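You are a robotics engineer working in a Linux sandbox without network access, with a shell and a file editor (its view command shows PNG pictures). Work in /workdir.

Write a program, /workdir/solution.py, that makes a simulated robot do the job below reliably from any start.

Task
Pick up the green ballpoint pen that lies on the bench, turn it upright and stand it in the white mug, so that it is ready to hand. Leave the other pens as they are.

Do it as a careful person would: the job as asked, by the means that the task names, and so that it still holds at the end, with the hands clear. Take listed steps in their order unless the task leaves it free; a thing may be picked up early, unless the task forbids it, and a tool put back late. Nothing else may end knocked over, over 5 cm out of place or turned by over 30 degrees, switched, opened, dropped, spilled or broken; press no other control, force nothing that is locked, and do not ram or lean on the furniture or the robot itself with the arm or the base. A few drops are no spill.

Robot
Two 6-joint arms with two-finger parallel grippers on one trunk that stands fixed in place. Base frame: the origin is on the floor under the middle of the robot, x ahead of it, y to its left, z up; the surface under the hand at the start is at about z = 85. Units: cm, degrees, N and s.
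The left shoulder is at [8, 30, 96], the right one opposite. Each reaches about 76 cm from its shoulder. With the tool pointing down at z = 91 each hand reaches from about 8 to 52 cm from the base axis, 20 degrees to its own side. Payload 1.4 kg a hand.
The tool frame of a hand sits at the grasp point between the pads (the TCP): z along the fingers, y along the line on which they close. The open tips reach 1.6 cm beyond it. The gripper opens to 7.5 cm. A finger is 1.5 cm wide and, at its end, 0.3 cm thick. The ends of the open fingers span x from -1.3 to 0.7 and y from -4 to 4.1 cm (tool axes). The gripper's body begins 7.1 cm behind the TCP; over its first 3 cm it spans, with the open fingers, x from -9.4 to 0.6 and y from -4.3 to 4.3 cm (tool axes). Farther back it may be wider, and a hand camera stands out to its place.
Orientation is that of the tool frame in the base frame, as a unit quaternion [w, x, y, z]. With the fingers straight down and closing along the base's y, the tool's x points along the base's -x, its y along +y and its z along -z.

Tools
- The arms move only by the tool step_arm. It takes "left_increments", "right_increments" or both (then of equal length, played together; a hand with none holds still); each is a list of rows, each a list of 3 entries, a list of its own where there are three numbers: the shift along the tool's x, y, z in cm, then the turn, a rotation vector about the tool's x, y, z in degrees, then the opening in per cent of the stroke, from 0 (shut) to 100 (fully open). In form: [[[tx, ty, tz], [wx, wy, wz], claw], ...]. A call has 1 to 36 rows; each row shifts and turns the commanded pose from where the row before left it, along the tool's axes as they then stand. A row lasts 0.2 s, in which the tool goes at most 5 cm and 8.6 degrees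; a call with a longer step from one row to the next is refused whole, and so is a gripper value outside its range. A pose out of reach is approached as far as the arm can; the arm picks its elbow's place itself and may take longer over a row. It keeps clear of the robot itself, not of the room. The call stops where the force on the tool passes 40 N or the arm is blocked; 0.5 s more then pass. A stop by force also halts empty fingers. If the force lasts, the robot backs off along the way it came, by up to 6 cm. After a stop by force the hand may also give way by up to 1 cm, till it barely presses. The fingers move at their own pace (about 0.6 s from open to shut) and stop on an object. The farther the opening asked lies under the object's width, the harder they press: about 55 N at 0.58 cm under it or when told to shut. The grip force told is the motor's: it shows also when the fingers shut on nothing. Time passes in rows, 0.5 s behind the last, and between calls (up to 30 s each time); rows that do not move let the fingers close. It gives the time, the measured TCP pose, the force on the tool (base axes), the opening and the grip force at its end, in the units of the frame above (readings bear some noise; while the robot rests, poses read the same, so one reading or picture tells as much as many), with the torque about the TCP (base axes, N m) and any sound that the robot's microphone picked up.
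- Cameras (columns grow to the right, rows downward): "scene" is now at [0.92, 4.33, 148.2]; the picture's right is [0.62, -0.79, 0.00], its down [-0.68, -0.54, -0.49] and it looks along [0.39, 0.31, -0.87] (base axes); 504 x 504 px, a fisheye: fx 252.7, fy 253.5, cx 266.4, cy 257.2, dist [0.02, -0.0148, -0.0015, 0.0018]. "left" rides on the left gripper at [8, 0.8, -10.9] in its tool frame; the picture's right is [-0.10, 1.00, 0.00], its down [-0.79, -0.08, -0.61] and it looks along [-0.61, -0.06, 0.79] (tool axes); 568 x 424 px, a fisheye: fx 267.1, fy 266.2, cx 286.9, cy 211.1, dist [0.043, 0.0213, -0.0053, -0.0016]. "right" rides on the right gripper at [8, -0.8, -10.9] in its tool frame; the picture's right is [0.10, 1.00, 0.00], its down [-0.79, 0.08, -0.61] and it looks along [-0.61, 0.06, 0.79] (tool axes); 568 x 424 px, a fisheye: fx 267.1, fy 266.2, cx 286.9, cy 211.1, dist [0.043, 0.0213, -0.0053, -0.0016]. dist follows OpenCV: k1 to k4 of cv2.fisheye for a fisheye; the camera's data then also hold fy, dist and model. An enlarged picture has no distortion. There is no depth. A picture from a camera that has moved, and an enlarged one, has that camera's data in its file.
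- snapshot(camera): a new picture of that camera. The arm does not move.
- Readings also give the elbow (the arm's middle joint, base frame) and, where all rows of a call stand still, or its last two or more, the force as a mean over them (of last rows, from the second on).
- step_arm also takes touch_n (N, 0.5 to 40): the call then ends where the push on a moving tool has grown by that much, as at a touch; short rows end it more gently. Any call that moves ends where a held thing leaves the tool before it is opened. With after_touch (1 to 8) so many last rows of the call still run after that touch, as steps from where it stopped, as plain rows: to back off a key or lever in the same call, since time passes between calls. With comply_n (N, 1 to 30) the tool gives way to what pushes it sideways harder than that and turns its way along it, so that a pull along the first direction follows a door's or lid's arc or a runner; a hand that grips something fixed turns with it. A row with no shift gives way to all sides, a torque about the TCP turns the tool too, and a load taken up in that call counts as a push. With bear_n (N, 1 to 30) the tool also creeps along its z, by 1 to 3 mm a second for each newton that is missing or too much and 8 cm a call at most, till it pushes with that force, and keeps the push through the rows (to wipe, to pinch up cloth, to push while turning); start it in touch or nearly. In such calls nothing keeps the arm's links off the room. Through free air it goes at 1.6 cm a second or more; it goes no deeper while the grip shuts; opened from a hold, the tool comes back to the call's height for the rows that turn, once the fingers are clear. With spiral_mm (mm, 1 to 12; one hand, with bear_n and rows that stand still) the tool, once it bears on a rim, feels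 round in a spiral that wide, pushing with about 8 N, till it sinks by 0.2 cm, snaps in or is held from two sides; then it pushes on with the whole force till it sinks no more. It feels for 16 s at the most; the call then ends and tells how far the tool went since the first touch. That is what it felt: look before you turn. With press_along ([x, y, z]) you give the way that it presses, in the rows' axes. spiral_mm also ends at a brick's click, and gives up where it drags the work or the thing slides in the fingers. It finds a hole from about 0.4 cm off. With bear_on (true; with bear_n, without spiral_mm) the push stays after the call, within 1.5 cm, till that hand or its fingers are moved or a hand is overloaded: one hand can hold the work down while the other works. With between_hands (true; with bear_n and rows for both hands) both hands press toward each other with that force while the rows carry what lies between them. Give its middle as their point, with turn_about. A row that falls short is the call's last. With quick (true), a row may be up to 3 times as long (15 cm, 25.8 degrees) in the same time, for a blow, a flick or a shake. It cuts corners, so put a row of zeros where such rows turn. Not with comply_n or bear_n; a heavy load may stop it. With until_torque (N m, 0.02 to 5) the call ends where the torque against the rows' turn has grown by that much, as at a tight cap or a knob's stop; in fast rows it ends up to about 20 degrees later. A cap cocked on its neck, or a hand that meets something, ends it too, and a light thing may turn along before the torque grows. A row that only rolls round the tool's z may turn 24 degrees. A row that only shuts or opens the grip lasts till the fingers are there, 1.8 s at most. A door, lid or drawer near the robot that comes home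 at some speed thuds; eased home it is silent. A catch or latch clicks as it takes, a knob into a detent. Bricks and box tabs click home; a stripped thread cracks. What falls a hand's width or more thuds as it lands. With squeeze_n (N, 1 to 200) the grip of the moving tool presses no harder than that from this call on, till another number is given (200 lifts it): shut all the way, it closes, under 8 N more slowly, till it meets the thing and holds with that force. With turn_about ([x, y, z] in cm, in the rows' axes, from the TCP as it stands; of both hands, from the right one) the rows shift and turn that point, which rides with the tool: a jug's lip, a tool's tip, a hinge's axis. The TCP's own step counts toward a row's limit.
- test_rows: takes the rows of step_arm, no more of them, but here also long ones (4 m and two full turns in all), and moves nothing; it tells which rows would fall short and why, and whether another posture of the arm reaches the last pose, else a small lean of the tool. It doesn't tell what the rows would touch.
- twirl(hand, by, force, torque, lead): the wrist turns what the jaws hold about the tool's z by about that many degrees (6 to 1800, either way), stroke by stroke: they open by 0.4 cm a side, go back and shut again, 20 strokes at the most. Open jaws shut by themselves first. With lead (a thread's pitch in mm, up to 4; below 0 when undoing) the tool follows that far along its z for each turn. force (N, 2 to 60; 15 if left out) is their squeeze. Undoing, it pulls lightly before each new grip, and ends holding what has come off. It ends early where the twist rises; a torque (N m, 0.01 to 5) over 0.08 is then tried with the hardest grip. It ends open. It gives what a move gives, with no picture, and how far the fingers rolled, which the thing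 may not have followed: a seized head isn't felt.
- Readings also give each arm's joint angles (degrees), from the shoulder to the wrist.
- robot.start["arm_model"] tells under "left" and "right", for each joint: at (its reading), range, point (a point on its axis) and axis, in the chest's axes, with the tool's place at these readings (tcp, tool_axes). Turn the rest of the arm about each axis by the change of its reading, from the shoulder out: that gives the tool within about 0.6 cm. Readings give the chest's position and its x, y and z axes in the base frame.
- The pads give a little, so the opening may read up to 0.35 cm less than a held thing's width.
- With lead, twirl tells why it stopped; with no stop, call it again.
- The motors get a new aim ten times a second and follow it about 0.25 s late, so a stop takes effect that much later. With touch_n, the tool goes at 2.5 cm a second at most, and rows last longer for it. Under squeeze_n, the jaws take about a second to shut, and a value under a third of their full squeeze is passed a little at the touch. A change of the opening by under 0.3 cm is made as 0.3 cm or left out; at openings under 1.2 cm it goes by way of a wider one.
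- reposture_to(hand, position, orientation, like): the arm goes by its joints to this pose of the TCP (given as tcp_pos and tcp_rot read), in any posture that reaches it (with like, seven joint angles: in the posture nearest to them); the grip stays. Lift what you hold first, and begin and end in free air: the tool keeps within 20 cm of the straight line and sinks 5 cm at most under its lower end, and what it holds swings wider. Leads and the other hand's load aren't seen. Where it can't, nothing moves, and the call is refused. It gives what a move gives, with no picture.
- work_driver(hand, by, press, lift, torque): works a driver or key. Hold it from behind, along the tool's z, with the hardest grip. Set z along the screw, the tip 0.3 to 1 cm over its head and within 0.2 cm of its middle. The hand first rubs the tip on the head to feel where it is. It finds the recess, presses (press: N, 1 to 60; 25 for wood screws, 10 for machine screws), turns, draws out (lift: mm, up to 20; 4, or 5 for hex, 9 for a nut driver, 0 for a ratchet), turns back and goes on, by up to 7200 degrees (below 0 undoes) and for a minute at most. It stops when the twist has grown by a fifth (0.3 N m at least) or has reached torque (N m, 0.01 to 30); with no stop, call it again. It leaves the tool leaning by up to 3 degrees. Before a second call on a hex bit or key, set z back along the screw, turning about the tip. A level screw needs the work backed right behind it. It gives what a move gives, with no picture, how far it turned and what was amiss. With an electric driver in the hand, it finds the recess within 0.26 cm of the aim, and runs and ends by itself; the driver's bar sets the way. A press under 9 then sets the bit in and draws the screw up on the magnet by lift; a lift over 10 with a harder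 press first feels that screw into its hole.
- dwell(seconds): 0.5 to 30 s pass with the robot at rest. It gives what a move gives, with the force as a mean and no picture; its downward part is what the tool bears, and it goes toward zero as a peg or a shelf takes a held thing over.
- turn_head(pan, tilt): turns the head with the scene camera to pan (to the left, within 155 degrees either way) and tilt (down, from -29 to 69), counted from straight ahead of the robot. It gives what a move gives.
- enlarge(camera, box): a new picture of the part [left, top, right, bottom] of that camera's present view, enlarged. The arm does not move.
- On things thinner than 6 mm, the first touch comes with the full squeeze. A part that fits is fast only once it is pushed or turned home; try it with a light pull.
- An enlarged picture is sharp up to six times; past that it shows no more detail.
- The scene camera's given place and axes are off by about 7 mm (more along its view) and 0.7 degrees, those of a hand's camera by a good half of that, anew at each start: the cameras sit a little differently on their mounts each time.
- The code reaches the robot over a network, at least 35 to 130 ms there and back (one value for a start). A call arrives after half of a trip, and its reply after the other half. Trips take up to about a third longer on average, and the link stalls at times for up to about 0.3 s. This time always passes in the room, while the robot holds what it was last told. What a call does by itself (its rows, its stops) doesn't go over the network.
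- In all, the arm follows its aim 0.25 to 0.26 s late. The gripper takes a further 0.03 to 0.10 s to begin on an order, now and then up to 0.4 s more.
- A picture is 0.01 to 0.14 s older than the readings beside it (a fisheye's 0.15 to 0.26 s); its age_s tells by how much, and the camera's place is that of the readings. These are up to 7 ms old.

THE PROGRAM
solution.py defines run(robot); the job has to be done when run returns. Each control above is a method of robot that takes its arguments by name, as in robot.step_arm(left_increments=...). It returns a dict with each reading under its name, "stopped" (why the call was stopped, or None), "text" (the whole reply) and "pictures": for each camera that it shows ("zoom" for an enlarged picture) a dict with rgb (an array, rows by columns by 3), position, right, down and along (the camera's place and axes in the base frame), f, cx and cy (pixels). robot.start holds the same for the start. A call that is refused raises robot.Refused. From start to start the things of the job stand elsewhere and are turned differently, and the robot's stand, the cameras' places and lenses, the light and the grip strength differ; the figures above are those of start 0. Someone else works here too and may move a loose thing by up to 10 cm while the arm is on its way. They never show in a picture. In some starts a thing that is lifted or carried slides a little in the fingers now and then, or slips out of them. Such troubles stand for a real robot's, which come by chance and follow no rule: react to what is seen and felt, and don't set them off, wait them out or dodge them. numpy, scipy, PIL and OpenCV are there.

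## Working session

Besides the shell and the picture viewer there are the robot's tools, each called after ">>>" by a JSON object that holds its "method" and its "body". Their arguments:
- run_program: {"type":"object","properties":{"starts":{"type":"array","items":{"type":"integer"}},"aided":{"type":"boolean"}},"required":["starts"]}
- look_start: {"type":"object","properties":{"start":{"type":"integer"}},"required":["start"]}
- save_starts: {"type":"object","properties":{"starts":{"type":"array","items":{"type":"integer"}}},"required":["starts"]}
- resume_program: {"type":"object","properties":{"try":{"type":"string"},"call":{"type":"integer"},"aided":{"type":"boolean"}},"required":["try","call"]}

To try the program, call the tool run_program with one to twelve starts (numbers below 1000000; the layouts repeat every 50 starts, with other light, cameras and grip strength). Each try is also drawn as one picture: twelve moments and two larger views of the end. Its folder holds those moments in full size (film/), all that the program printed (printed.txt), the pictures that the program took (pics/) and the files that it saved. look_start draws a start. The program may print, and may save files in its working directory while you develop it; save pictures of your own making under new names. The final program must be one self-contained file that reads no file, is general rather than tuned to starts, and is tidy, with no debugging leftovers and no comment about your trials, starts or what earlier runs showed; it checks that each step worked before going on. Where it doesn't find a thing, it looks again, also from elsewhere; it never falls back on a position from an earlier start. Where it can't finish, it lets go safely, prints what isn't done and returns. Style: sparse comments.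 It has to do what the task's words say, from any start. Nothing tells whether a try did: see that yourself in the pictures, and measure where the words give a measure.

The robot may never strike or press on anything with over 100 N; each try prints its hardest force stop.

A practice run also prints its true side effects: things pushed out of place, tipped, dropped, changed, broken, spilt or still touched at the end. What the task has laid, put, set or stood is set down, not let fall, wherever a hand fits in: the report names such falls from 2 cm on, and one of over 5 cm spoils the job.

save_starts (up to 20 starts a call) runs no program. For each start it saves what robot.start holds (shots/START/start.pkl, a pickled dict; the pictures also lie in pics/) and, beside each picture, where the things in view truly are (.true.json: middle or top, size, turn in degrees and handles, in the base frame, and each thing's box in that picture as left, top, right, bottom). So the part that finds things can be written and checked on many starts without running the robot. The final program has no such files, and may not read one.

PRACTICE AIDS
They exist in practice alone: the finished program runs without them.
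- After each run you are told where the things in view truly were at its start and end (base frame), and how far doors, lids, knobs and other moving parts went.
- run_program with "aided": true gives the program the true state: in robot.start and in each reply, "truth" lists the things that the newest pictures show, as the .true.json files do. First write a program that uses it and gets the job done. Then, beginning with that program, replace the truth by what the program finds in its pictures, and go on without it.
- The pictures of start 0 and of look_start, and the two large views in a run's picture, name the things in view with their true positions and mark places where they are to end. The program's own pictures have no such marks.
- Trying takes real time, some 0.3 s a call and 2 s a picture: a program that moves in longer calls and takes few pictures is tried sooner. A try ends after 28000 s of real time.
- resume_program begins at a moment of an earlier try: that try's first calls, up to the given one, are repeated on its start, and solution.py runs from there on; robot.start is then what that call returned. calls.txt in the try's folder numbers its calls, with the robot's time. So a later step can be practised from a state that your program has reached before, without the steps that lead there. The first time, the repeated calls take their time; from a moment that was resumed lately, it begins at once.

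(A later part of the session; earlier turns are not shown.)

>>> {"method": "resume_program", "body": {"try": "021_start10989", "call": 69, "aided": true}}

```text
start 10989: the program ran to its end; ended at 86 s after 10 calls; force stops 0; side effects: none; picture: runs/022_start10989/film.png
truly, at the start (base frame, cm): blank ballpoint pen middle [65.6, -10.1, 85.8], turned 85.0 degrees; mug middle [56.9, 11.1, 89.7], turned 100.0 degrees; blank ballpoint pen middle [66.3, -24.9, 85.7], turned -90.0 degrees; pen case lid middle [76.8, 21.0, 86.9], turned to -0.0 degrees (shut 0.0, open 100.0); pen case middle [77.0, 21.0, 85.8], turned -90.0 degrees; index card middle [78.0, 40.0, 85.1], turned -86.0 degrees; top drawer unit drawer middle [72.0, 32.0, 58.8], slid to 0.0 (shut 0.0, open 45.5)
truly, at the end (base frame, cm): blank ballpoint pen middle [57.7, 9.5, 91.1], turned -21.0 degrees; mug middle [56.9, 11.1, 89.7], turned 100.0 degrees; pen button middle [60.7, 6.7, 96.6], slid to -0.0 (shut 0.0, open 0.5); pen case lid middle [76.8, 21.0, 86.9], turned to -0.0 degrees (shut 0.0, open 100.0); blank ballpoint pen middle [79.9, 7.6, 86.2], turned -90.0 degrees; blank ballpoint pen middle [79.9, 4.6, 86.2], turned -90.0 degrees; blank ballpoint pen middle [79.9, 1.4, 86.2], turned 90.0 degrees; pen case middle [77.0, 21.0, 85.8], turned -90.0 degrees; pen tray middle [80.5, 0.0, 85.5], turned -90.0 degrees; blank ballpoint pen middle [79.9, -7.4, 86.2], turned -90.0 degrees; pen case lid middle [88.8, 21.5, 86.9], turned to -0.0 degrees (shut 0.0, open 100.0); pen case middle [89.0, 21.5, 85.8], turned -90.0 degrees; blank ballpoint pen middle [66.3, -24.9, 85.7], turned -90.0 degrees; pen button middle [73.2, -24.9, 85.5], slid to -0.0 (shut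 0.0, open 0.5); emergency stop middle [99.3, 0.6, 102.7], slid to 0.0 (shut 0.0, open 0.8); index card middle [78.0, 40.0, 85.1], turned -86.0 degrees
truly, parts that move: pen case lid turns from 0 (shut) to 100 (open) degrees: -0 at the start, -0 to -0 on the way, -0 at the end; top drawer unit drawer slides from 0 (shut) to 455 (open) mm: 0 at the start, 0 to 0 on the way, 0 at the end; pen case lid turns from 0 (shut) to 100 (open) degrees: -0 at the start, -0 to -0 on the way, -0 at the end; emergency stop slides from 0 (shut) to 8 (open) mm: 0 at the start, 0 to 0 on the way, 0 at the end; start button slides from 0 (shut) to 5 (open) mm: -0 at the start, -0 to -0 on the way, -0 at the end; pen case lid turns from 0 (shut) to 100 (open) degrees: -0 at the start, -0 to -0 on the way, -0 at the end; program dial turns from -50 (shut) to 50 (open) degrees: 0 at the start, 0 to 0 on the way, 0 at the end; pen button slides from 0 (shut) to 5 (open) mm: -0 at the start, -0 to -0 on the way, -0 at the end
held {'pen': (array([58.5,  8.3, 92. ]), None), 'mug': (array([57.23,  9.23, 85.  ]), 100.0)}
open tip [-2.31  2.86  1.01] lean [ 25.92 -24.08] tcp [58.82  8.32 96.27] w 3.38
up tip [-2.31  2.86  1.01] lean [ 25.92 -24.08] tcp [58.98  8.33 99.25] w 3.38
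up tip [-2.31  2.86  1.01] lean [ 25.92 -24.08] tcp [ 58.94   8.32 103.85] w 3.38
```

>>> {"method": "resume_program", "body": {"try": "021_start12090", "call": 67, "aided": true}}

```text
start 12090: the program ran to its end; ended at 84 s after 8 calls; force stops 0; side effects: none; picture: runs/023_start12090/film.png
truly, at the start (base frame, cm): blank ballpoint pen middle [60.6, -10.1, 85.8], turned 85.0 degrees; mug middle [59.5, 13.0, 89.7], turned -175.0 degrees; blank ballpoint pen middle [61.3, -24.9, 85.7], turned -90.0 degrees; pen case lid middle [71.8, 21.0, 86.9], turned to -0.0 degrees (shut 0.0, open 100.0); pen case middle [72.0, 21.0, 85.8], turned -90.0 degrees; index card middle [73.0, 40.0, 85.1], turned -86.0 degrees; top drawer unit drawer middle [67.0, 32.0, 58.8], slid to 0.0 (shut 0.0, open 45.5); blank ballpoint pen middle [74.9, 7.6, 86.2], turned -90.0 degrees; blank ballpoint pen middle [74.9, -7.4, 86.2], turned -90.0 degrees; blank ballpoint pen middle [74.9, 4.6, 86.2], turned -90.0 degrees; ink pad middle [76.0, 58.0, 85.8], turned -90.0 degrees; pen case lid middle [83.8, 21.5, 86.9], turned to -0.0 degrees (shut 0.0, open 100.0)
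truly, at the end (base frame, cm): blank ballpoint pen middle [61.1, 13.6, 91.1], turned 175.0 degrees; mug middle [59.5, 13.0, 89.7], turned -175.0 degrees; pen button middle [57.0, 13.7, 96.6], slid to -0.0 (shut 0.0, open 0.5); pen case lid middle [71.8, 21.0, 86.9], turned to -0.0 degrees (shut 0.0, open 100.0); pen case middle [72.0, 21.0, 85.8], turned -90.0 degrees; blank ballpoint pen middle [74.9, 7.6, 86.2], turned -90.0 degrees; blank ballpoint pen middle [74.9, 4.6, 86.2], turned -90.0 degrees; blank ballpoint pen middle [74.9, 1.4, 86.2], turned 90.0 degrees; pen tray middle [75.5, 0.0, 85.5], turned -90.0 degrees; blank ballpoint pen middle [74.9, -7.4, 86.2], turned -90.0 degrees; pen case lid middle [83.8, 21.5, 86.9], turned to -0.0 degrees (shut 0.0, open 100.0); pen case middle [84.0, 21.5, 85.8], turned -90.0 degrees; blank ballpoint pen middle [61.3, -24.9, 85.7], turned -90.0 degrees; index card middle [73.0, 40.0, 85.1], turned -86.0 degrees; program dial middle [96.0, 9.7, 101.4], turned to 0.0 degrees (shut -50.0, open 50.0); emergency stop middle [94.3, 0.6, 102.7], slid to 0.0 (shut 0.0, open 0.8)
truly, parts that move: pen case lid turns from 0 (shut) to 100 (open) degrees: -0 at the start, -0 to -0 on the way, -0 at the end; top drawer unit drawer slides from 0 (shut) to 455 (open) mm: 0 at the start, 0 to 0 on the way, 0 at the end; pen case lid turns from 0 (shut) to 100 (open) degrees: -0 at the start, -0 to -0 on the way, -0 at the end; pen case lid turns from 0 (shut) to 100 (open) degrees: -0 at the start, -0 to -0 on the way, -0 at the end; emergency stop slides from 0 (shut) to 8 (open) mm: 0 at the start, 0 to 0 on the way, 0 at the end; start button slides from 0 (shut) to 5 (open) mm: -0 at the start, -0 to -0 on the way, -0 at the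 end; reset button slides from 0 (shut) to 5 (open) mm: -0 at the start, -0 to -0 on the way, -0 at the end; program dial turns from -50 (shut) to 50 (open) degrees: 0 at the start, 0 to 0 on the way, 0 at the end
held tip [-0.48 -0.67  0.63] lean [-9.19 -0.83] tcp [58.07 12.41 97.14] w 1.29
open {'pen': (array([61.1, 13.6, 91.1]), None), 'mug': (array([61.39, 13.17, 85.  ]), -175.0)}
up tip [3.5  0.34 1.01] lean [-36.7    0.84] tcp [58.06 12.42 99.35] w 3.39
up tip [3.5  0.34 1.01] lean [-36.7    0.84] tcp [ 58.16  12.47 103.96] w 3.39
```

```bash
cd /workdir/dev && ls && cat build.sh && cat p5_job.py
```

```text
build.sh
clean.py
debug.py
ed.py
exp1.py
exp2.py
exp3.py
exp4.py
exp5.py
exp6.py
g.py
kin.py
lib.py
mont.py
p1_geom.py
p2_vision.py
p2b_pen.py
p3_plan.py
p4_motion.py
p5_job.py
showlog.py
summ.py
t1.py
t10.py
t11.py
t12.py
t13.py
t14.py
t15.py
t16.py
t17.py
t18.py
t19.py
t2.py
t20.py
t21.py
t22.py
t23.py
t24.py
t25.py
t3.py
t4.py
t5.py
t6.py
t7.py
t8.py
t9.py
truth.py
#!/bin/bash
cd /workdir/dev
cat p1_geom.py p2_vision.py p2b_pen.py p3_plan.py p4_motion.py p5_job.py > clean.py
if [ "$1" = final ]; then cp clean.py ../solution.py; else cat clean.py debug.py $2 > ../solution.py; fi
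python -c "import runpy; runpy.run_path('/workdir/solution.py')" && wc -l ../solution.py


# ---------------------------------------------------------------- the job

SEARCH_MIDDLE, SEARCH_REACH = np.array([55.0, 0.0, BENCH]), np.array([25.0, 42.0])
SEARCH_CORNERS = SEARCH_MIDDLE + np.array([[-19, -42, 0], [-19, 42, 0], [23, -42, 10], [23, 42, 10]])
IN_MUG = object()
USUAL_HOLD = Pen(FINGER_PAD + UPRIGHT_GRASP[0] * aim(0, 66).T @ -UP, aim(0, 66).T @ UP)


def between_pads(held):
    """A pen in the tool's axes, moved into the plane in which the fingers meet."""
    return Pen(held.tip * [1, 0, 1], unit(held.axis * [1, 0, 1]))


class Job:
    def __init__(self, robot):
        self.arms = Arms(robot)
        self.eyes = Eyes(robot, self.arms)
        self.room = None
        self.held = {}

    # ------------------------------------------------------------ looking

    def find_mug_near(self, camera, centre, least_seen=0.65):
        picture = self.eyes.look(camera, centre + np.array([[0, 0, 2], [0, 0, 8]]), 10.0)
        centre, _ = best_mugs(picture, centre, 2.4, 0.15, least_seen=least_seen)[0]
        centre, score = best_mugs(picture, centre, 0.2, 0.04, least_seen=least_seen)[0]
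        return Mug(centre, find_handles(picture, centre), score) if score > 0.57 else None

    def find_mug(self, camera, middle=SEARCH_MIDDLE, reach=SEARCH_REACH):
        likely = best_mugs(self.eyes.look(camera, SEARCH_CORNERS, 0.0), middle, reach, 0.3, count=3)
        mugs = [self.find_mug_near(camera, centre) for centre, score in likely if score > max(0.42, 0.8 * likely[0][1])]
        return max(filter(None, mugs), key=lambda mug: mug.score, default=None)

    def find_pen(self, camera):
        picture = self.eyes.look(camera, SEARCH_CORNERS, 0.0)
        places = [at_height(picture, patch.mean(0), BENCH + 1.0) for patch in green_patches(picture, 0.1)]
        places = [p for p in places if np.all(np.abs(p - SEARCH_MIDDLE)[:2] < SEARCH_REACH + 4)]
        for place in places[:4]:
            for pen in lying_pens(self.eyes.look(camera, place[None], 12.0)):
                if distance_to_pen(pen, place) < 4.0:
                    return pen
        return None

    def search(self, find, name):
        """Look with the head, then from the sides with the cameras of the free hands."""
        for pan in (0, 15):
            self.eyes.turn_head(pan)
            found = find("scene")
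            if found is not None:
                return found
        for hand in SIDE:
            found = None if hand in self.held else find(hand)
            if found is not None:
                return found
        raise Setback(f"the {name} is nowhere to be seen")

    def mug_stayed(self):
        """Whether the mug stands where it stood, as far as the arms let it be seen."""
        known = self.room.mug
        mug = self.find_mug_near("scene", known.centre, least_seen=0.33)
        if mug is None or norm(mug.centre - known.centre) > 1.0:
            mug = self.find_mug("scene", known.centre, 12.0)
        if mug is not None:
            stayed = norm(mug.centre - known.centre) <= 1.0
            self.room.mug = known if stayed else mug
            return stayed
        rim = known.centre + MUG_HEIGHT * UP + MUG_RADIUS * level(np.arange(0, 360, 20))
        eye = self.eyes.view("scene")["position"]
        hidden = [min(sight_gap(eye, point[None], *self.arms.balls(hand)) for hand in SIDE) < 0.5 for point in rim]
        if np.mean(hidden) < 0.3:
            raise Setback("the mug has gone from its place")
        return True

    def see_pen(self, camera, guess, slack, swing, sure_end=0):
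        picture = self.eyes.look(camera, pen_ends(guess), 1.0 + 2.0 * np.max(slack))
        return locate_pen(picture, guess, slack, swing, sure_end)

    def pen_in(self, hand):
        return pen_to_base(self.held[hand], *self.arms.pose(hand))

    def see_held(self, hand):
        """Measure anew how the pen sits in the hand; tells how far its tip has shifted."""
        before = self.held[hand]
        for slack, swing in ((1.0, 0.1), (3.0, 0.4)):
            pen = self.see_pen(hand, self.pen_in(hand), slack, swing)
            held = pen and pen_to_tool(pen, *self.arms.pose(hand))
            if held and distance_to_pen(held, FINGER_PAD) < 2.0:
                self.held[hand] = between_pads(held)
                break
        return norm(self.held[hand].tip - before.tip)

    def see_over_mug(self, hand, held):
        """The held pen in relation to the mug, as the head and the free hand see it."""
        guess, eyes, ends = pen_to_base(held, *self.arms.pose(hand)), [], []
        for camera in ("scene", OTHER[hand]):
            points = np.vstack([pen_ends(guess), self.room.mug.centre + MUG_HEIGHT * UP])
            picture = self.eyes.look(camera, points, 5.0 if camera == "scene" else 11.0)
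            if camera != "scene":
                picture = aimed_by_mug(picture, self.room.mug)
            seen = picture and locate_pen(picture, guess, 1.5, 0.1)
            if seen:
                eyes.append(picture["position"])
                ends.append(pen_ends(seen))
        if not ends:
            raise Setback("the pen can't be made out over the mug")
        tip, button = (nearest_to_lines(eyes, np.array(ends)[:, i], pen_ends(guess)[i]) for i in (0, 1))
        return pen_to_tool(Pen(tip, unit(button - tip)), *self.arms.pose(hand))

    def pen_stands_in_mug(self, camera):
        mug = self.room.mug if camera == "scene" else self.find_mug(camera)
        if mug is None:
            return False
        return green_in_mug(self.eyes.look(camera, mug.centre[None] + MUG_HEIGHT * UP, 8.0), mug) > 0.5

    def find_pen_anywhere(self, camera):
        if self.room is not None and self.pen_stands_in_mug(camera):
            return IN_MUG
        return self.find_pen(camera)

    # ------------------------------------------------------------ moving

    def check(self, stopped):
        for hand in list(self.held):
            if self.arms.width(hand) < 0.4:
                del self.held[hand]
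                raise Setback("the pen slipped out of the fingers")
        if stopped:
            raise Setback(f"a move was stopped ({stopped})")

    def move(self, hand, p, R):
        self.check(self.arms.settle(hand, p, R))

    def travel(self, hand, p, R):
        opening = max(self.arms.opening[hand], self.arms.width(hand))
        route = plan_route(self.room, hand, self.arms.pose(hand), (p, R), opening,
                           self.held.get(hand), self.arms.balls(OTHER[hand]))
        if route is None:
            raise Setback(f"no free way for the {hand} arm")
        self.check(self.arms.follow(hand, *pose_for(hand, route[1:]), pace=3.0))
        self.move(hand, p, R)

    def back_off(self, hand, back, up=0.0):
        p, R = self.arms.pose(hand)
        self.move(hand, p - back * R[:, 2] + up * UP, R)

    def park(self, hand):
        """Out of the head's view of the work; a held pen stays over the bench, a free hand looks on."""
        if hand in self.held:
            p, R = np.array([self.room.work_x - 2, 33 * SIDE[hand], BENCH + 25]), aim(0, 55)
        else:
            p, R = np.array([44, 31 * SIDE[hand], BENCH + 30]), aim(-42 * SIDE[hand], 50)
        now, facing = self.arms.pose(hand)
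        if self.room is None:
            raised = np.r_[now[:2], max(now[2], BENCH + 14)]
            self.check(self.arms.follow(hand, np.array([raised, p]), np.array([facing, R]), pace=2.5))
        elif norm(now - p) > 3:
            self.travel(hand, p, R)

    def touch_down(self, hand):
        """Sink with a light push until something bears the hand."""
        for _ in range(3):
            p, R = self.arms.pose(hand)
            self.check(self.arms.play(hand, [STILL] * 10, bear_n=2, press_along=(R.T @ -UP).tolist()))
            if p[2] - self.arms.pose(hand)[0][2] < 2.3:
                return
        raise Setback("nothing was felt under the hand")

    def grip(self, hand, pen):
        self.arms.set_opening(hand, 0.0)
        if not 0.55 < self.arms.width(hand) < 1.7:
            return False
        self.held[hand] = between_pads(pen_to_tool(pen, *self.arms.pose(hand)))
        return True

    def release(self, hand, back, up=0.0):
        self.held.pop(hand, None)
        self.arms.set_opening(hand, PICK_OPENING)
        self.back_off(hand, back, up)

    # ------------------------------------------------------------ steps

    def upright_pose(self, hand, held):
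        return plan_upright(self.room, hand, held, self.eyes.view("scene")["position"])

    def choose_pick(self, pen):
        plans = []
        for hand in SIDE:
            for places, last, cost in ((TIP_HALF, OTHER[hand], 0), (BUTTON_HALF, hand, 5)):
                plan = plan_pick(self.room, pen, hand, places)
                if plan is not None and self.upright_pose(last, USUAL_HOLD) is not None:
                    plans.append((plan[0] - cost, hand, *plan[1:]))
        if not plans:
            raise Setback("no hand can get at the pen")
        return max(plans, key=lambda plan: plan[0])[1:]

    def pick_up(self, pen):
        hand, place, planned = self.choose_pick(pen)
        first = pen

        def grasp():
            R = turn(UP, heading(pen.axis) - heading(first.axis)) @ planned
            return pen_point(pen, place) - R @ FINGERTIP_PAD, R

        def seen_again(reach):
            seen = self.see_pen(hand, pen, np.array([reach, reach, 1.0]), np.array([0.15, 0.15, 0.08]))
            if (seen is None or distance_to_pen(seen, pen_point(pen, place)) > 1.5 * reach
                    or angle_between(seen.axis, first.axis) > 15):
                raise Setback("the pen is not where it lay")
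            return seen

        self.arms.opening[hand] = PICK_OPENING
        p, R = grasp()
        self.travel(hand, above_grasp(p, R), R)
        pen = seen_again(2.0)
        if not self.mug_stayed():
            raise Setback("the mug has been moved")
        self.allow_for(0.5 * (pen_point(first, place) - pen_point(pen, place)) * [1, 1, 0])

        for _ in range(3):
            p, R = grasp()
            self.move(hand, p + 2.0 * UP, R)
            pen = seen_again(1.0)
            p, R = grasp()
            self.move(hand, p + 1.8 * UP, R)
            self.touch_down(hand)
            pen = seen_again(1.0)
            miss = pen_point(pen_to_tool(pen, *self.arms.pose(hand)), place) - FINGERTIP_PAD
            if abs(miss[1]) < 0.9 and norm(miss) < 1.8 and self.grip(hand, pen):
                p, R = self.arms.pose(hand)
                self.move(hand, p + [-2.0, 0.0, 4.0], R)
                return
            self.release(hand, 0.0, 3.0)
        raise Setback("the fingers did not get hold of the pen")

    def allow_for(self, error):
        """Bring the head's view of the room into line with what a hand has seen."""
        self.eyes.scene_error = self.eyes.scene_error + error
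        self.room.shift(-error)

    def pass_on(self, giver, grasp):
        taker, place = OTHER[giver], grasp[0]
        plan = plan_handover(self.room, giver, self.held[giver], self.arms.pose(giver)[1], grasp)
        if plan is None:
            return self.lay_down(giver)
        self.travel(giver, *plan[:2])
        first = pen = self.pen_in(giver)

        def pose(back):
            R = align(first.axis, pen.axis) @ plan[2]
            return pen_point(pen, place) - R @ FINGER_PAD - back * R[:, 2], R

        sure_end = int(place > PEN_LENGTH / 2)
        self.arms.opening[taker] = TAKE_OPENING
        self.travel(taker, *pose(TAKE_BACK))
        pen = self.see_pen(taker, first, 2.0, 0.12, sure_end) or self.see_pen(taker, first, 5.0, 0.5, sure_end)
        if pen is None:
            raise Setback("the offered pen can't be made out")
        if norm(pen_point(pen, place) - pen_point(first, place)) > 6.0 or angle_between(pen.axis, first.axis) > 20:
            self.held[giver] = between_pads(pen_to_tool(pen, *self.arms.pose(giver)))
            raise Setback("the pen has slid in the fingers")

        self.move(taker, *pose(TAKE_BACK - 1.0))
        for back, slack in ((3.5, 1.0), (0.0, 0.7), (0.0, 0.5), (0.0, 0.5)):
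            self.move(taker, *pose(back))
            pen = self.see_pen(taker, pen, slack, 0.05, sure_end) or pen
            if norm(pose(0.0)[0] - self.arms.pose(taker)[0]) < 0.6:
                break
        if not self.grip(taker, pen):
            self.release(taker, TAKE_BACK)
            raise Setback("the other hand missed the pen")
        self.release(giver, 4.0)
        self.park(giver)

    def lay_down(self, hand):
        pose = plan_lay(self.room, hand, self.held[hand])
        if pose is None:
            raise Setback("there is no place to lay the pen down")
        p, R = pose
        self.travel(hand, p + 6 * UP, R)
        self.move(hand, p + 2 * UP, R)
        self.touch_down(hand)
        self.release(hand, 0.0, 6.0)

    def stand_in_mug(self, hand, R):
        def pose(height, R):
            return tip_place(self.room.mug, axis, height) - R @ held.tip, R

        axis, held = R @ self.held[hand].axis, sagging(self.held[hand], R)
        self.travel(hand, *pose(MUG_HEIGHT + HOVER, R))
        if not self.mug_stayed() or self.see_held(hand) > 1.5:
            return
        held = sagging(self.held[hand], R)
        for height in (MUG_HEIGHT + 2.5, MUG_HEIGHT + 1.5):
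            held = self.see_over_mug(hand, held)
            righted = turn(R[:, 1], np.degrees(np.cross(R @ held.axis, axis) @ R[:, 1])) @ R
            if all(joint_margin(joints_for(hand, *pose(h, righted))) > 3 for h in (MUG_FLOOR, height)):
                R = righted
            self.move(hand, *pose(height, R))
        if not self.mug_stayed():
            return self.back_off(hand, 0.0, HOVER)

        self.move(hand, *pose(MUG_FLOOR + 2.0, R))
        self.touch_down(hand)
        depth = BENCH + MUG_HEIGHT - pen_to_base(held, *self.arms.pose(hand)).tip[2]
        if depth < 5.5 or not self.mug_stayed():
            self.back_off(hand, 0.0, depth + HOVER)
            raise Setback("the pen did not reach the bottom of the mug")
        self.release(hand, 0.0, 7.0)

    def carry_on(self, hand):
        """Take the pen a step further, from the hand that holds it."""
        self.mug_stayed()
        near_tip = place_on_pen(self.held[hand], FINGER_PAD) < 7.4
        if not near_tip:
            self.see_held(hand)
            R = self.upright_pose(hand, self.held[hand])
            if R is not None:
                return self.stand_in_mug(hand, R)
        if self.upright_pose(OTHER[hand] if near_tip else hand, USUAL_HOLD) is None:
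            return self.lay_down(hand)
        self.pass_on(hand, UPRIGHT_GRASP if near_tip else PASSING_GRASP)

    def attempt(self, new_grasp):
        """Tells whether the pen stands in the mug; if it doesn't, sets about it."""
        for hand in sorted(SIDE, key=lambda hand: hand in self.held):
            self.park(hand)
        mug = self.search(self.find_mug, "white mug")
        if self.room is not None:
            self.room.mug = mug
        if not self.held:
            pen = self.search(self.find_pen_anywhere, "green pen")
            if pen is IN_MUG:
                return True
            self.room = self.room or Room(mug, pen)
            self.room.clutter = find_clutter(self.eyes.look("scene", SEARCH_CORNERS, 0.0), self.room.bench_points())
            self.pick_up(pen)
        elif new_grasp:
            self.lay_down(*self.held)
        for _ in range(8):
            if self.held:
                self.carry_on(*self.held)
        return False

    def let_go(self):
        for hand in sorted(SIDE, key=lambda hand: hand in self.held):
            for step in (self.lay_down, self.park) if hand in self.held else (self.park,):
                with suppress(Setback, self.arms.robot.Refused):
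                    step(hand)


def run(robot):
    job, troubles = Job(robot), ["it was not seen there"]
    for _ in range(12):
        repeats = troubles.count(troubles[-1])
        if repeats > 4:
            break
        try:
            if job.attempt(new_grasp=repeats > 1):
                print("The green pen stands in the white mug.")
                return
        except (Setback, robot.Refused) as setback:
            troubles.append(str(setback))
            print(f"Starting afresh: {setback}.")
    job.let_go()
    print(f"Not done: the green pen does not stand in the white mug; {troubles[-1]}.")
```

```bash
cd /workdir/dev && cat p3_plan.py p4_motion.py exp6.py
```

```text
# ---------------------------------------------------------------- planning

class Room:
    """What the arms have to keep away from."""

    def __init__(self, mug, pen):
        self.mug = mug
        self.clutter = np.zeros((0, 3))
        ends = pen_ends(pen)[:, 0]
        self.work_x = ends.min()
        self.far_x = ends.max()

    def shift(self, by):
        self.mug = self.mug._replace(centre=self.mug.centre + by)
        self.clutter = self.clutter + by
        self.work_x, self.far_x = self.work_x + by[0], self.far_x + by[0]

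    def bench_points(self):
        x, y = combinations(np.arange(self.work_x - 20, self.far_x + 10, 0.5), np.arange(-40, 40, 0.5))
        return np.stack([x, y, np.full(len(x), BENCH + PEN_RADIUS)], -1)

    def gaps(self, centres, radii):
        """Room around each ball; whatever stands behind the pen's place counts as a wall."""
        wall = self.far_x - centres[..., 0] - radii
        wall = np.maximum(wall, 9.0 - norm((centres - self.mug.centre)[..., :2]))
        gaps = np.minimum(mug_gaps(centres, radii, self.mug), wall)
        return np.minimum(gaps, centres[..., 2] - radii - BENCH)


def best_of(score):
    i = int(np.argmax(score))
    return i if np.isfinite(score[i]) else None


PICK_OPENING = 3.4
TIP_HALF = np.arange(2.8, 6.3, 0.7)
BUTTON_HALF = np.arange(8.2, 11.1, 0.7)


def above_grasp(p, R):
    return p + 5.0 * UP - 2.5 * R[..., 2]


def plan_pick(room, pen, hand, places):
    """A fingertip grasp on the lying pen: score, place on the pen, orientation."""
    s, tilt, skew, lean, flip = combinations(
        places, np.arange(-10, 47, 4), (-16, -8, 0, 8, 16), (-12, -6, 0, 6, 12), (0, 180))
    azimuth = heading(pen.axis) + flip + skew
    R = turn(level(azimuth), lean) @ aim(azimuth, tilt)
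    p = pen_point(pen, s) - R @ FINGERTIP_PAD
    q = joints_for(hand, p, R)
    above = joints_for(hand, above_grasp(p, R), R)
    margin = np.minimum(joint_margin(q), joint_margin(above))
    gap = np.full(len(s), np.inf)
    distance = distance_to_pen(pen, room.clutter)
    beside = room.clutter[(distance > 1.3) & (distance < 6.0)]
    for joints in (q, above):
        centres, radii = arm_balls(hand, joints, PICK_OPENING)
        gap = np.minimum(gap, room.gaps(centres, radii)[:, FINGERTIP_BALLS:].min(-1))
        gap = np.minimum(gap, mug_gaps(centres, radii, room.mug).min(-1))
        if len(beside):
            gap = np.minimum(gap, 0.8 + ball_gaps(centres[:, :8], radii[:8], beside, 0.3).min(-1))
    score = (np.minimum(margin, 25) / 5 + 3 * np.minimum(gap, 2.5) - np.abs(s - places[2]) / 1.5
             - np.abs(tilt - 32) / 12 - np.abs(skew) / 6 - np.abs(lean) / 4 - flip / 90)
    i = best_of(np.where((margin > 4) & (gap > 0.2), score, -np.inf))
    return None if i is None else (score[i], s[i], R[i])


TAKE_OPENING = 4.5
TAKE_BACK = 8.0
UPRIGHT_GRASP = (11.3, (60, 66, 72))
PASSING_GRASP = (3.5, (90, 110, 130))


def plan_handover(room, giver, held, present, grasp):
    """The giver's pose, and the taker's orientation for a grasp (place on the pen, finger angles)."""
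    taker, (place, angles) = OTHER[giver], grasp
    inward = -SIDE[giver]
    azimuth, tilt, roll, y, z = combinations(
        inward * np.arange(-30, 121, 15), np.arange(20, 111, 15), np.arange(-90, 91, 30),
        (-12, -4, 4, 12), BENCH + np.array([13, 16, 20, 24, 29]))
    Rg = aim(azimuth, tilt, roll)
    pg = np.stack([np.full(len(y), room.work_x), y, z], -1) - Rg @ pen_point(held, PEN_LENGTH / 2)
    qg = joints_for(giver, pg, Rg)
    away = joints_for(giver, pg - 4.0 * Rg[..., 2], Rg)
    margin = np.minimum(joint_margin(qg), joint_margin(away))
    gap = room.gaps(*arm_balls(giver, qg, 3.0, held)).min(-1)
    keep = (margin > 10) & (gap > 2.0)
    pg, Rg, qg, y, z = pg[keep], Rg[keep], qg[keep], y[keep], z[keep]
    from_mug = np.hypot(room.work_x - room.mug.centre[0], y - room.mug.centre[1])
    base = -turn_size(Rg, present) / 60 - (z - BENCH) / 5 + np.minimum(from_mug, 13) / 4
    margin, gap = margin[keep], gap[keep]

    g, spin, angle = combinations(np.arange(len(pg)), np.arange(0, 360, 15), angles)
    g = g.astype(int)
    pen = pen_to_base(held, pg[g], Rg[g])
    closing = (turn(pen.axis, spin) @ col(unit(np.cross(pen.axis, UP + 1e-3))))[..., 0]
    across = np.cross(closing, pen.axis)
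    fingers = col(np.sin(np.radians(angle))) * across - col(np.cos(np.radians(angle))) * pen.axis
    Rt = np.stack([np.cross(closing, fingers), closing, fingers], -1)
    pt = pen_point(pen, place) - Rt @ FINGER_PAD
    qt, back = joints_for(taker, pt, Rt), joints_for(taker, pt - TAKE_BACK * fingers, Rt)
    margin = np.minimum(margin[g], np.minimum(joint_margin(qt), joint_margin(back)))
    score = base[g] + np.minimum(margin, 30) / 5 - np.abs(angle - np.median(angles)) / 8 - np.abs(qt[:, 5]) / 60
    top = np.argsort(-np.where(margin > 10, score, -np.inf))[:min(2500, int(np.sum(margin > 10)))]
    if not len(top):
        return None

    giver_balls = arm_balls(giver, qg[g[top]], 3.0)
    taker_balls = arm_balls(taker, qt[top], TAKE_OPENING)
    apart = ball_gaps(*taker_balls, *giver_balls).min(-1)
    gap = np.minimum(gap[g[top]], room.gaps(*taker_balls).min(-1))
    gap = np.minimum(gap, room.gaps(*arm_balls(taker, back[top], TAKE_OPENING)).min(-1))
    eye = pt[top] - 4.0 * fingers[top] + Rt[top] @ camera_in_tool(taker)
    targets = pen.tip[top, None] + col(np.linspace(1.5, 12.5, 6)) * pen.axis[top, None]
    sight = sight_gap(eye, targets, giver_balls[0][:, FINGERTIP_BALLS:], giver_balls[1][FINGERTIP_BALLS:])
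    score = score[top] + 2 * np.minimum(apart, 3.5) + np.minimum(gap, 4) + 2 * np.minimum(sight, 1.0)
    i = best_of(np.where((apart > 1.2) & (gap > 2.0), score, -np.inf))
    return None if i is None else (pg[g[top[i]]], Rg[g[top[i]]], Rt[top[i]])


HOVER, SAG = 5.0, 0.7


def sagging(held, R):
    """An outstretched hand hangs lower than its readings tell."""
    return held._replace(tip=held.tip - R.T @ (SAG * UP))


def tip_place(mug, axis, height):
    """A little to the side to which the pen leans, so that it comes to rest steeply against the rim."""
    return mug.centre + height * UP + 0.25 * unit(axis * [1, 1, 0])


def plan_upright(room, hand, held, eye):
    """The hand's orientation that holds the pen upright over the mug and in it."""
    azimuth, lean = combinations(np.arange(-180, 180, 6), (-9, -7, 7, 11, 16))
    slope = angle_between(held.axis, -UP)
    R = aim(azimuth, slope + lean) @ align(held.axis, aim(0.0, slope).T @ UP)
    p = tip_place(room.mug, R @ held.axis, MUG_FLOOR) - R @ held.tip
    inside = joints_for(hand, p, R)
    over = joints_for(hand, p + (MUG_HEIGHT - MUG_FLOOR + HOVER + SAG) * UP, R)
    margin = np.minimum(joint_margin(inside), joint_margin(over))
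    centres, radii = arm_balls(hand, inside, 2.0)
    gap = room.gaps(centres, radii)[:, FINGERTIP_BALLS:].min(-1)
    rim = room.mug.centre + MUG_HEIGHT * UP + MUG_RADIUS * level(np.arange(0, 360, 45))
    sight = sight_gap(eye, rim, *arm_balls(hand, over, 1.0))
    score = (np.minimum(margin, 30) / 5 + np.minimum(gap, 1.0) + np.minimum(sight, 3.0)
             - lean / 3 - np.abs(over[:, 4]) / 30)
    i = best_of(np.where((margin > 5) & (gap > -0.5), score, -np.inf))
    return None if i is None else R[i]


def plan_lay(room, hand, held):
    """A pose in which the held pen lies level on a free part of the bench."""
    azimuth, back, y = combinations(np.arange(-180, 180, 10), (0, 3, 6), np.arange(-30, 31, 4))
    R = aim(azimuth, np.degrees(np.arctan(-held.axis[2] / held.axis[0])))
    p = np.stack([room.work_x - back, y, np.full(len(y), BENCH + 1.0)], -1) - R @ pen_point(held, PEN_LENGTH / 2)
    q = joints_for(hand, p, R)
    margin = np.minimum(joint_margin(q), joint_margin(joints_for(hand, p + 6 * UP, R)))
    centres, radii = arm_balls(hand, q, PICK_OPENING, held)
    gap = room.gaps(centres + 6 * UP, radii).min(-1)
    gap = np.minimum(gap, mug_gaps(centres, radii, room.mug).min(-1))
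    if len(room.clutter):
        lying = p[:, None] + pen_point(held, np.linspace(0, PEN_LENGTH, 5)) @ np.swapaxes(R, -1, -2)
        gap = np.minimum(gap, ball_gaps(lying, 2.0, room.clutter[::3], 0.5).min(-1))
    score = (np.minimum(margin, 25) / 5 + np.minimum(gap, 5.0)
             - np.abs(y) / 10 - angle_between(R @ held.axis, level(0)) / 40)
    i = best_of(np.where((margin > 5) & (gap > 0.5), score, -np.inf))
    return None if i is None else (p[i], R[i])


def joint_line(a, b):
    return a + np.linspace(0, 1, 2 + int(np.abs(b - a).max() / 3))[:, None] * (b - a)


def plan_route(room, hand, start, goal, opening, held, other_balls):
    """Joint angles along the shortest of several ways round the mug and the other arm."""
    def variants(p, R):
        shifted = [p + up * UP - back * R[:, 2] for up in (0, 4, 8, 14) for back in (0, 6)]
        q = joints_for(hand, np.array(shifted), np.array([R] * len(shifted)))
        return [q[0]] + [v for v in q[1:] if joint_margin(v) > 2]

    def room_left(q):
        centres, radii = arm_balls(hand, q, opening, held)
        return np.minimum(room.gaps(centres, radii), ball_gaps(centres, radii, *other_balls)), centres

    starts, goals = variants(*start), variants(*goal)
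    wanted = np.minimum(4.5, np.minimum(room_left(starts[0])[0], room_left(goals[0])[0]))
    routes = []
    for a in starts:
        for b in goals:
            q = np.vstack([joint_line(starts[0], a), joint_line(a, b), joint_line(b, goals[0])])
            gaps, centres = room_left(q)
            cost = norm(np.diff(centres, axis=0)).mean(-1).sum() + 40 * max(0.0, (wanted - gaps).max())
            if held is not None:
                middle = pen_to_base(held, *pose_for(hand, q))
                x = pen_point(middle, PEN_LENGTH / 2)[:, 0]
                cost += 5 * max(0.0, min(x[0], x[-1], room.work_x - 4) - x.min())
            routes.append((cost, (np.minimum(wanted, 0.7) - gaps).max(), q))
    passable = [r for r in routes if r[1] < 0.3]
    return min(passable, key=lambda r: r[0])[2] if passable else None


# ---------------------------------------------------------------- motion

STILL = (np.zeros(3), np.zeros(3))


class Arms:
    """Moves that always start from the measured pose, so that errors don't add up."""

    def __init__(self, robot):
        self.robot = robot
        self.state = dict(robot.start)
        self.opening = {hand: STROKE for hand in SIDE}

    def note(self, reply):
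        self.state.update(reply)
        return reply["stopped"]

    def pose(self, hand):
        w, x, y, z = self.state[hand + "_tcp_rot"]
        return np.array(self.state[hand + "_tcp_pos"], float), Rotation.from_quat([x, y, z, w]).as_matrix()

    def width(self, hand):
        return self.state[hand + "_gripper_width"]

    def balls(self, hand):
        return arm_balls(hand, joints_for(hand, *self.pose(hand)), self.width(hand))

    def play(self, hand, rows, **options):
        claw = float(np.clip(100 * self.opening[hand] / STROKE, 0, 100))
        rows = [[[float(v) for v in shift], [float(v) for v in spin], claw] for shift, spin in rows]
        for i in range(0, len(rows), 36):
            stopped = self.note(self.robot.step_arm(**{hand + "_increments": rows[i:i + 36]}, **options))
            if stopped:
                return stopped
        return None

    def follow(self, hand, positions, rotations, pace):
        """Go through the poses, at most pace cm a row, with a soft start and end."""
        p, R = self.pose(hand)
        positions, rotations = np.vstack([p, positions]), np.concatenate([R[None], rotations])
        effort = np.maximum(norm(np.diff(positions, axis=0)) / pace, turn_size(rotations[1:], rotations[:-1]) / 6.0)
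        marks = np.r_[0, np.cumsum(effort + 1e-6)]
        count = int(np.ceil(marks[-1])) + (2 if marks[-1] > 1 else 0)
        steps = np.ones(count)
        steps[[0, -1]] = 0.4
        poses = [(p, R)]
        for t in np.cumsum(steps) / steps.sum() * marks[-1]:
            i = min(int(np.searchsorted(marks, t)), len(marks) - 1)
            share = (t - marks[i - 1]) / (marks[i] - marks[i - 1])
            spin = Rotation.from_matrix(rotations[i - 1].T @ rotations[i]).as_rotvec()
            poses.append((positions[i - 1] + share * (positions[i] - positions[i - 1]),
                          rotations[i - 1] @ Rotation.from_rotvec(share * spin).as_matrix()))
        rows = [(A.T @ (b - a), Rotation.from_matrix(A.T @ B).as_rotvec(degrees=True))
                for (a, A), (b, B) in zip(poses, poses[1:])]
        return self.play(hand, rows)

    def settle(self, hand, p, R):
        for _ in range(3):
            now, facing = self.pose(hand)
            if norm(p - now) < 0.25 and turn_size(R, facing) < 1.5:
                break
            stopped = self.follow(hand, p[None], R[None], pace=1.2)
            if stopped:
                return stopped
        return None

    def set_opening(self, hand, opening):
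        self.opening[hand] = opening
        self.play(hand, [STILL] * 2)


def run(robot):
    rb = _Proxy(robot)
    arms = Arms(rb)
    def tell(what):
        rb.enlarge(camera="right", box=[72, 0, 496, 424])
        t = _truth()
        if "pen" in t and t["pen"][1] is not None and "mug" in t:
            a = t["pen"][1]
            print(what, "tip", t["pen"][0] - 6.35 * a - t["mug"][0], "lean", np.degrees(np.arcsin(a[:2])), "tcp", arms.pose("left")[0], "w", arms.width("left"))
        else:
            print(what, t)
    tell("held")
    arms.set_opening("left", PICK_OPENING)
    tell("open")
    for up in (2.5, 4.5):
        p, R = arms.pose("left")
        arms.settle("left", p + up * UP, R)
        tell("up")
```

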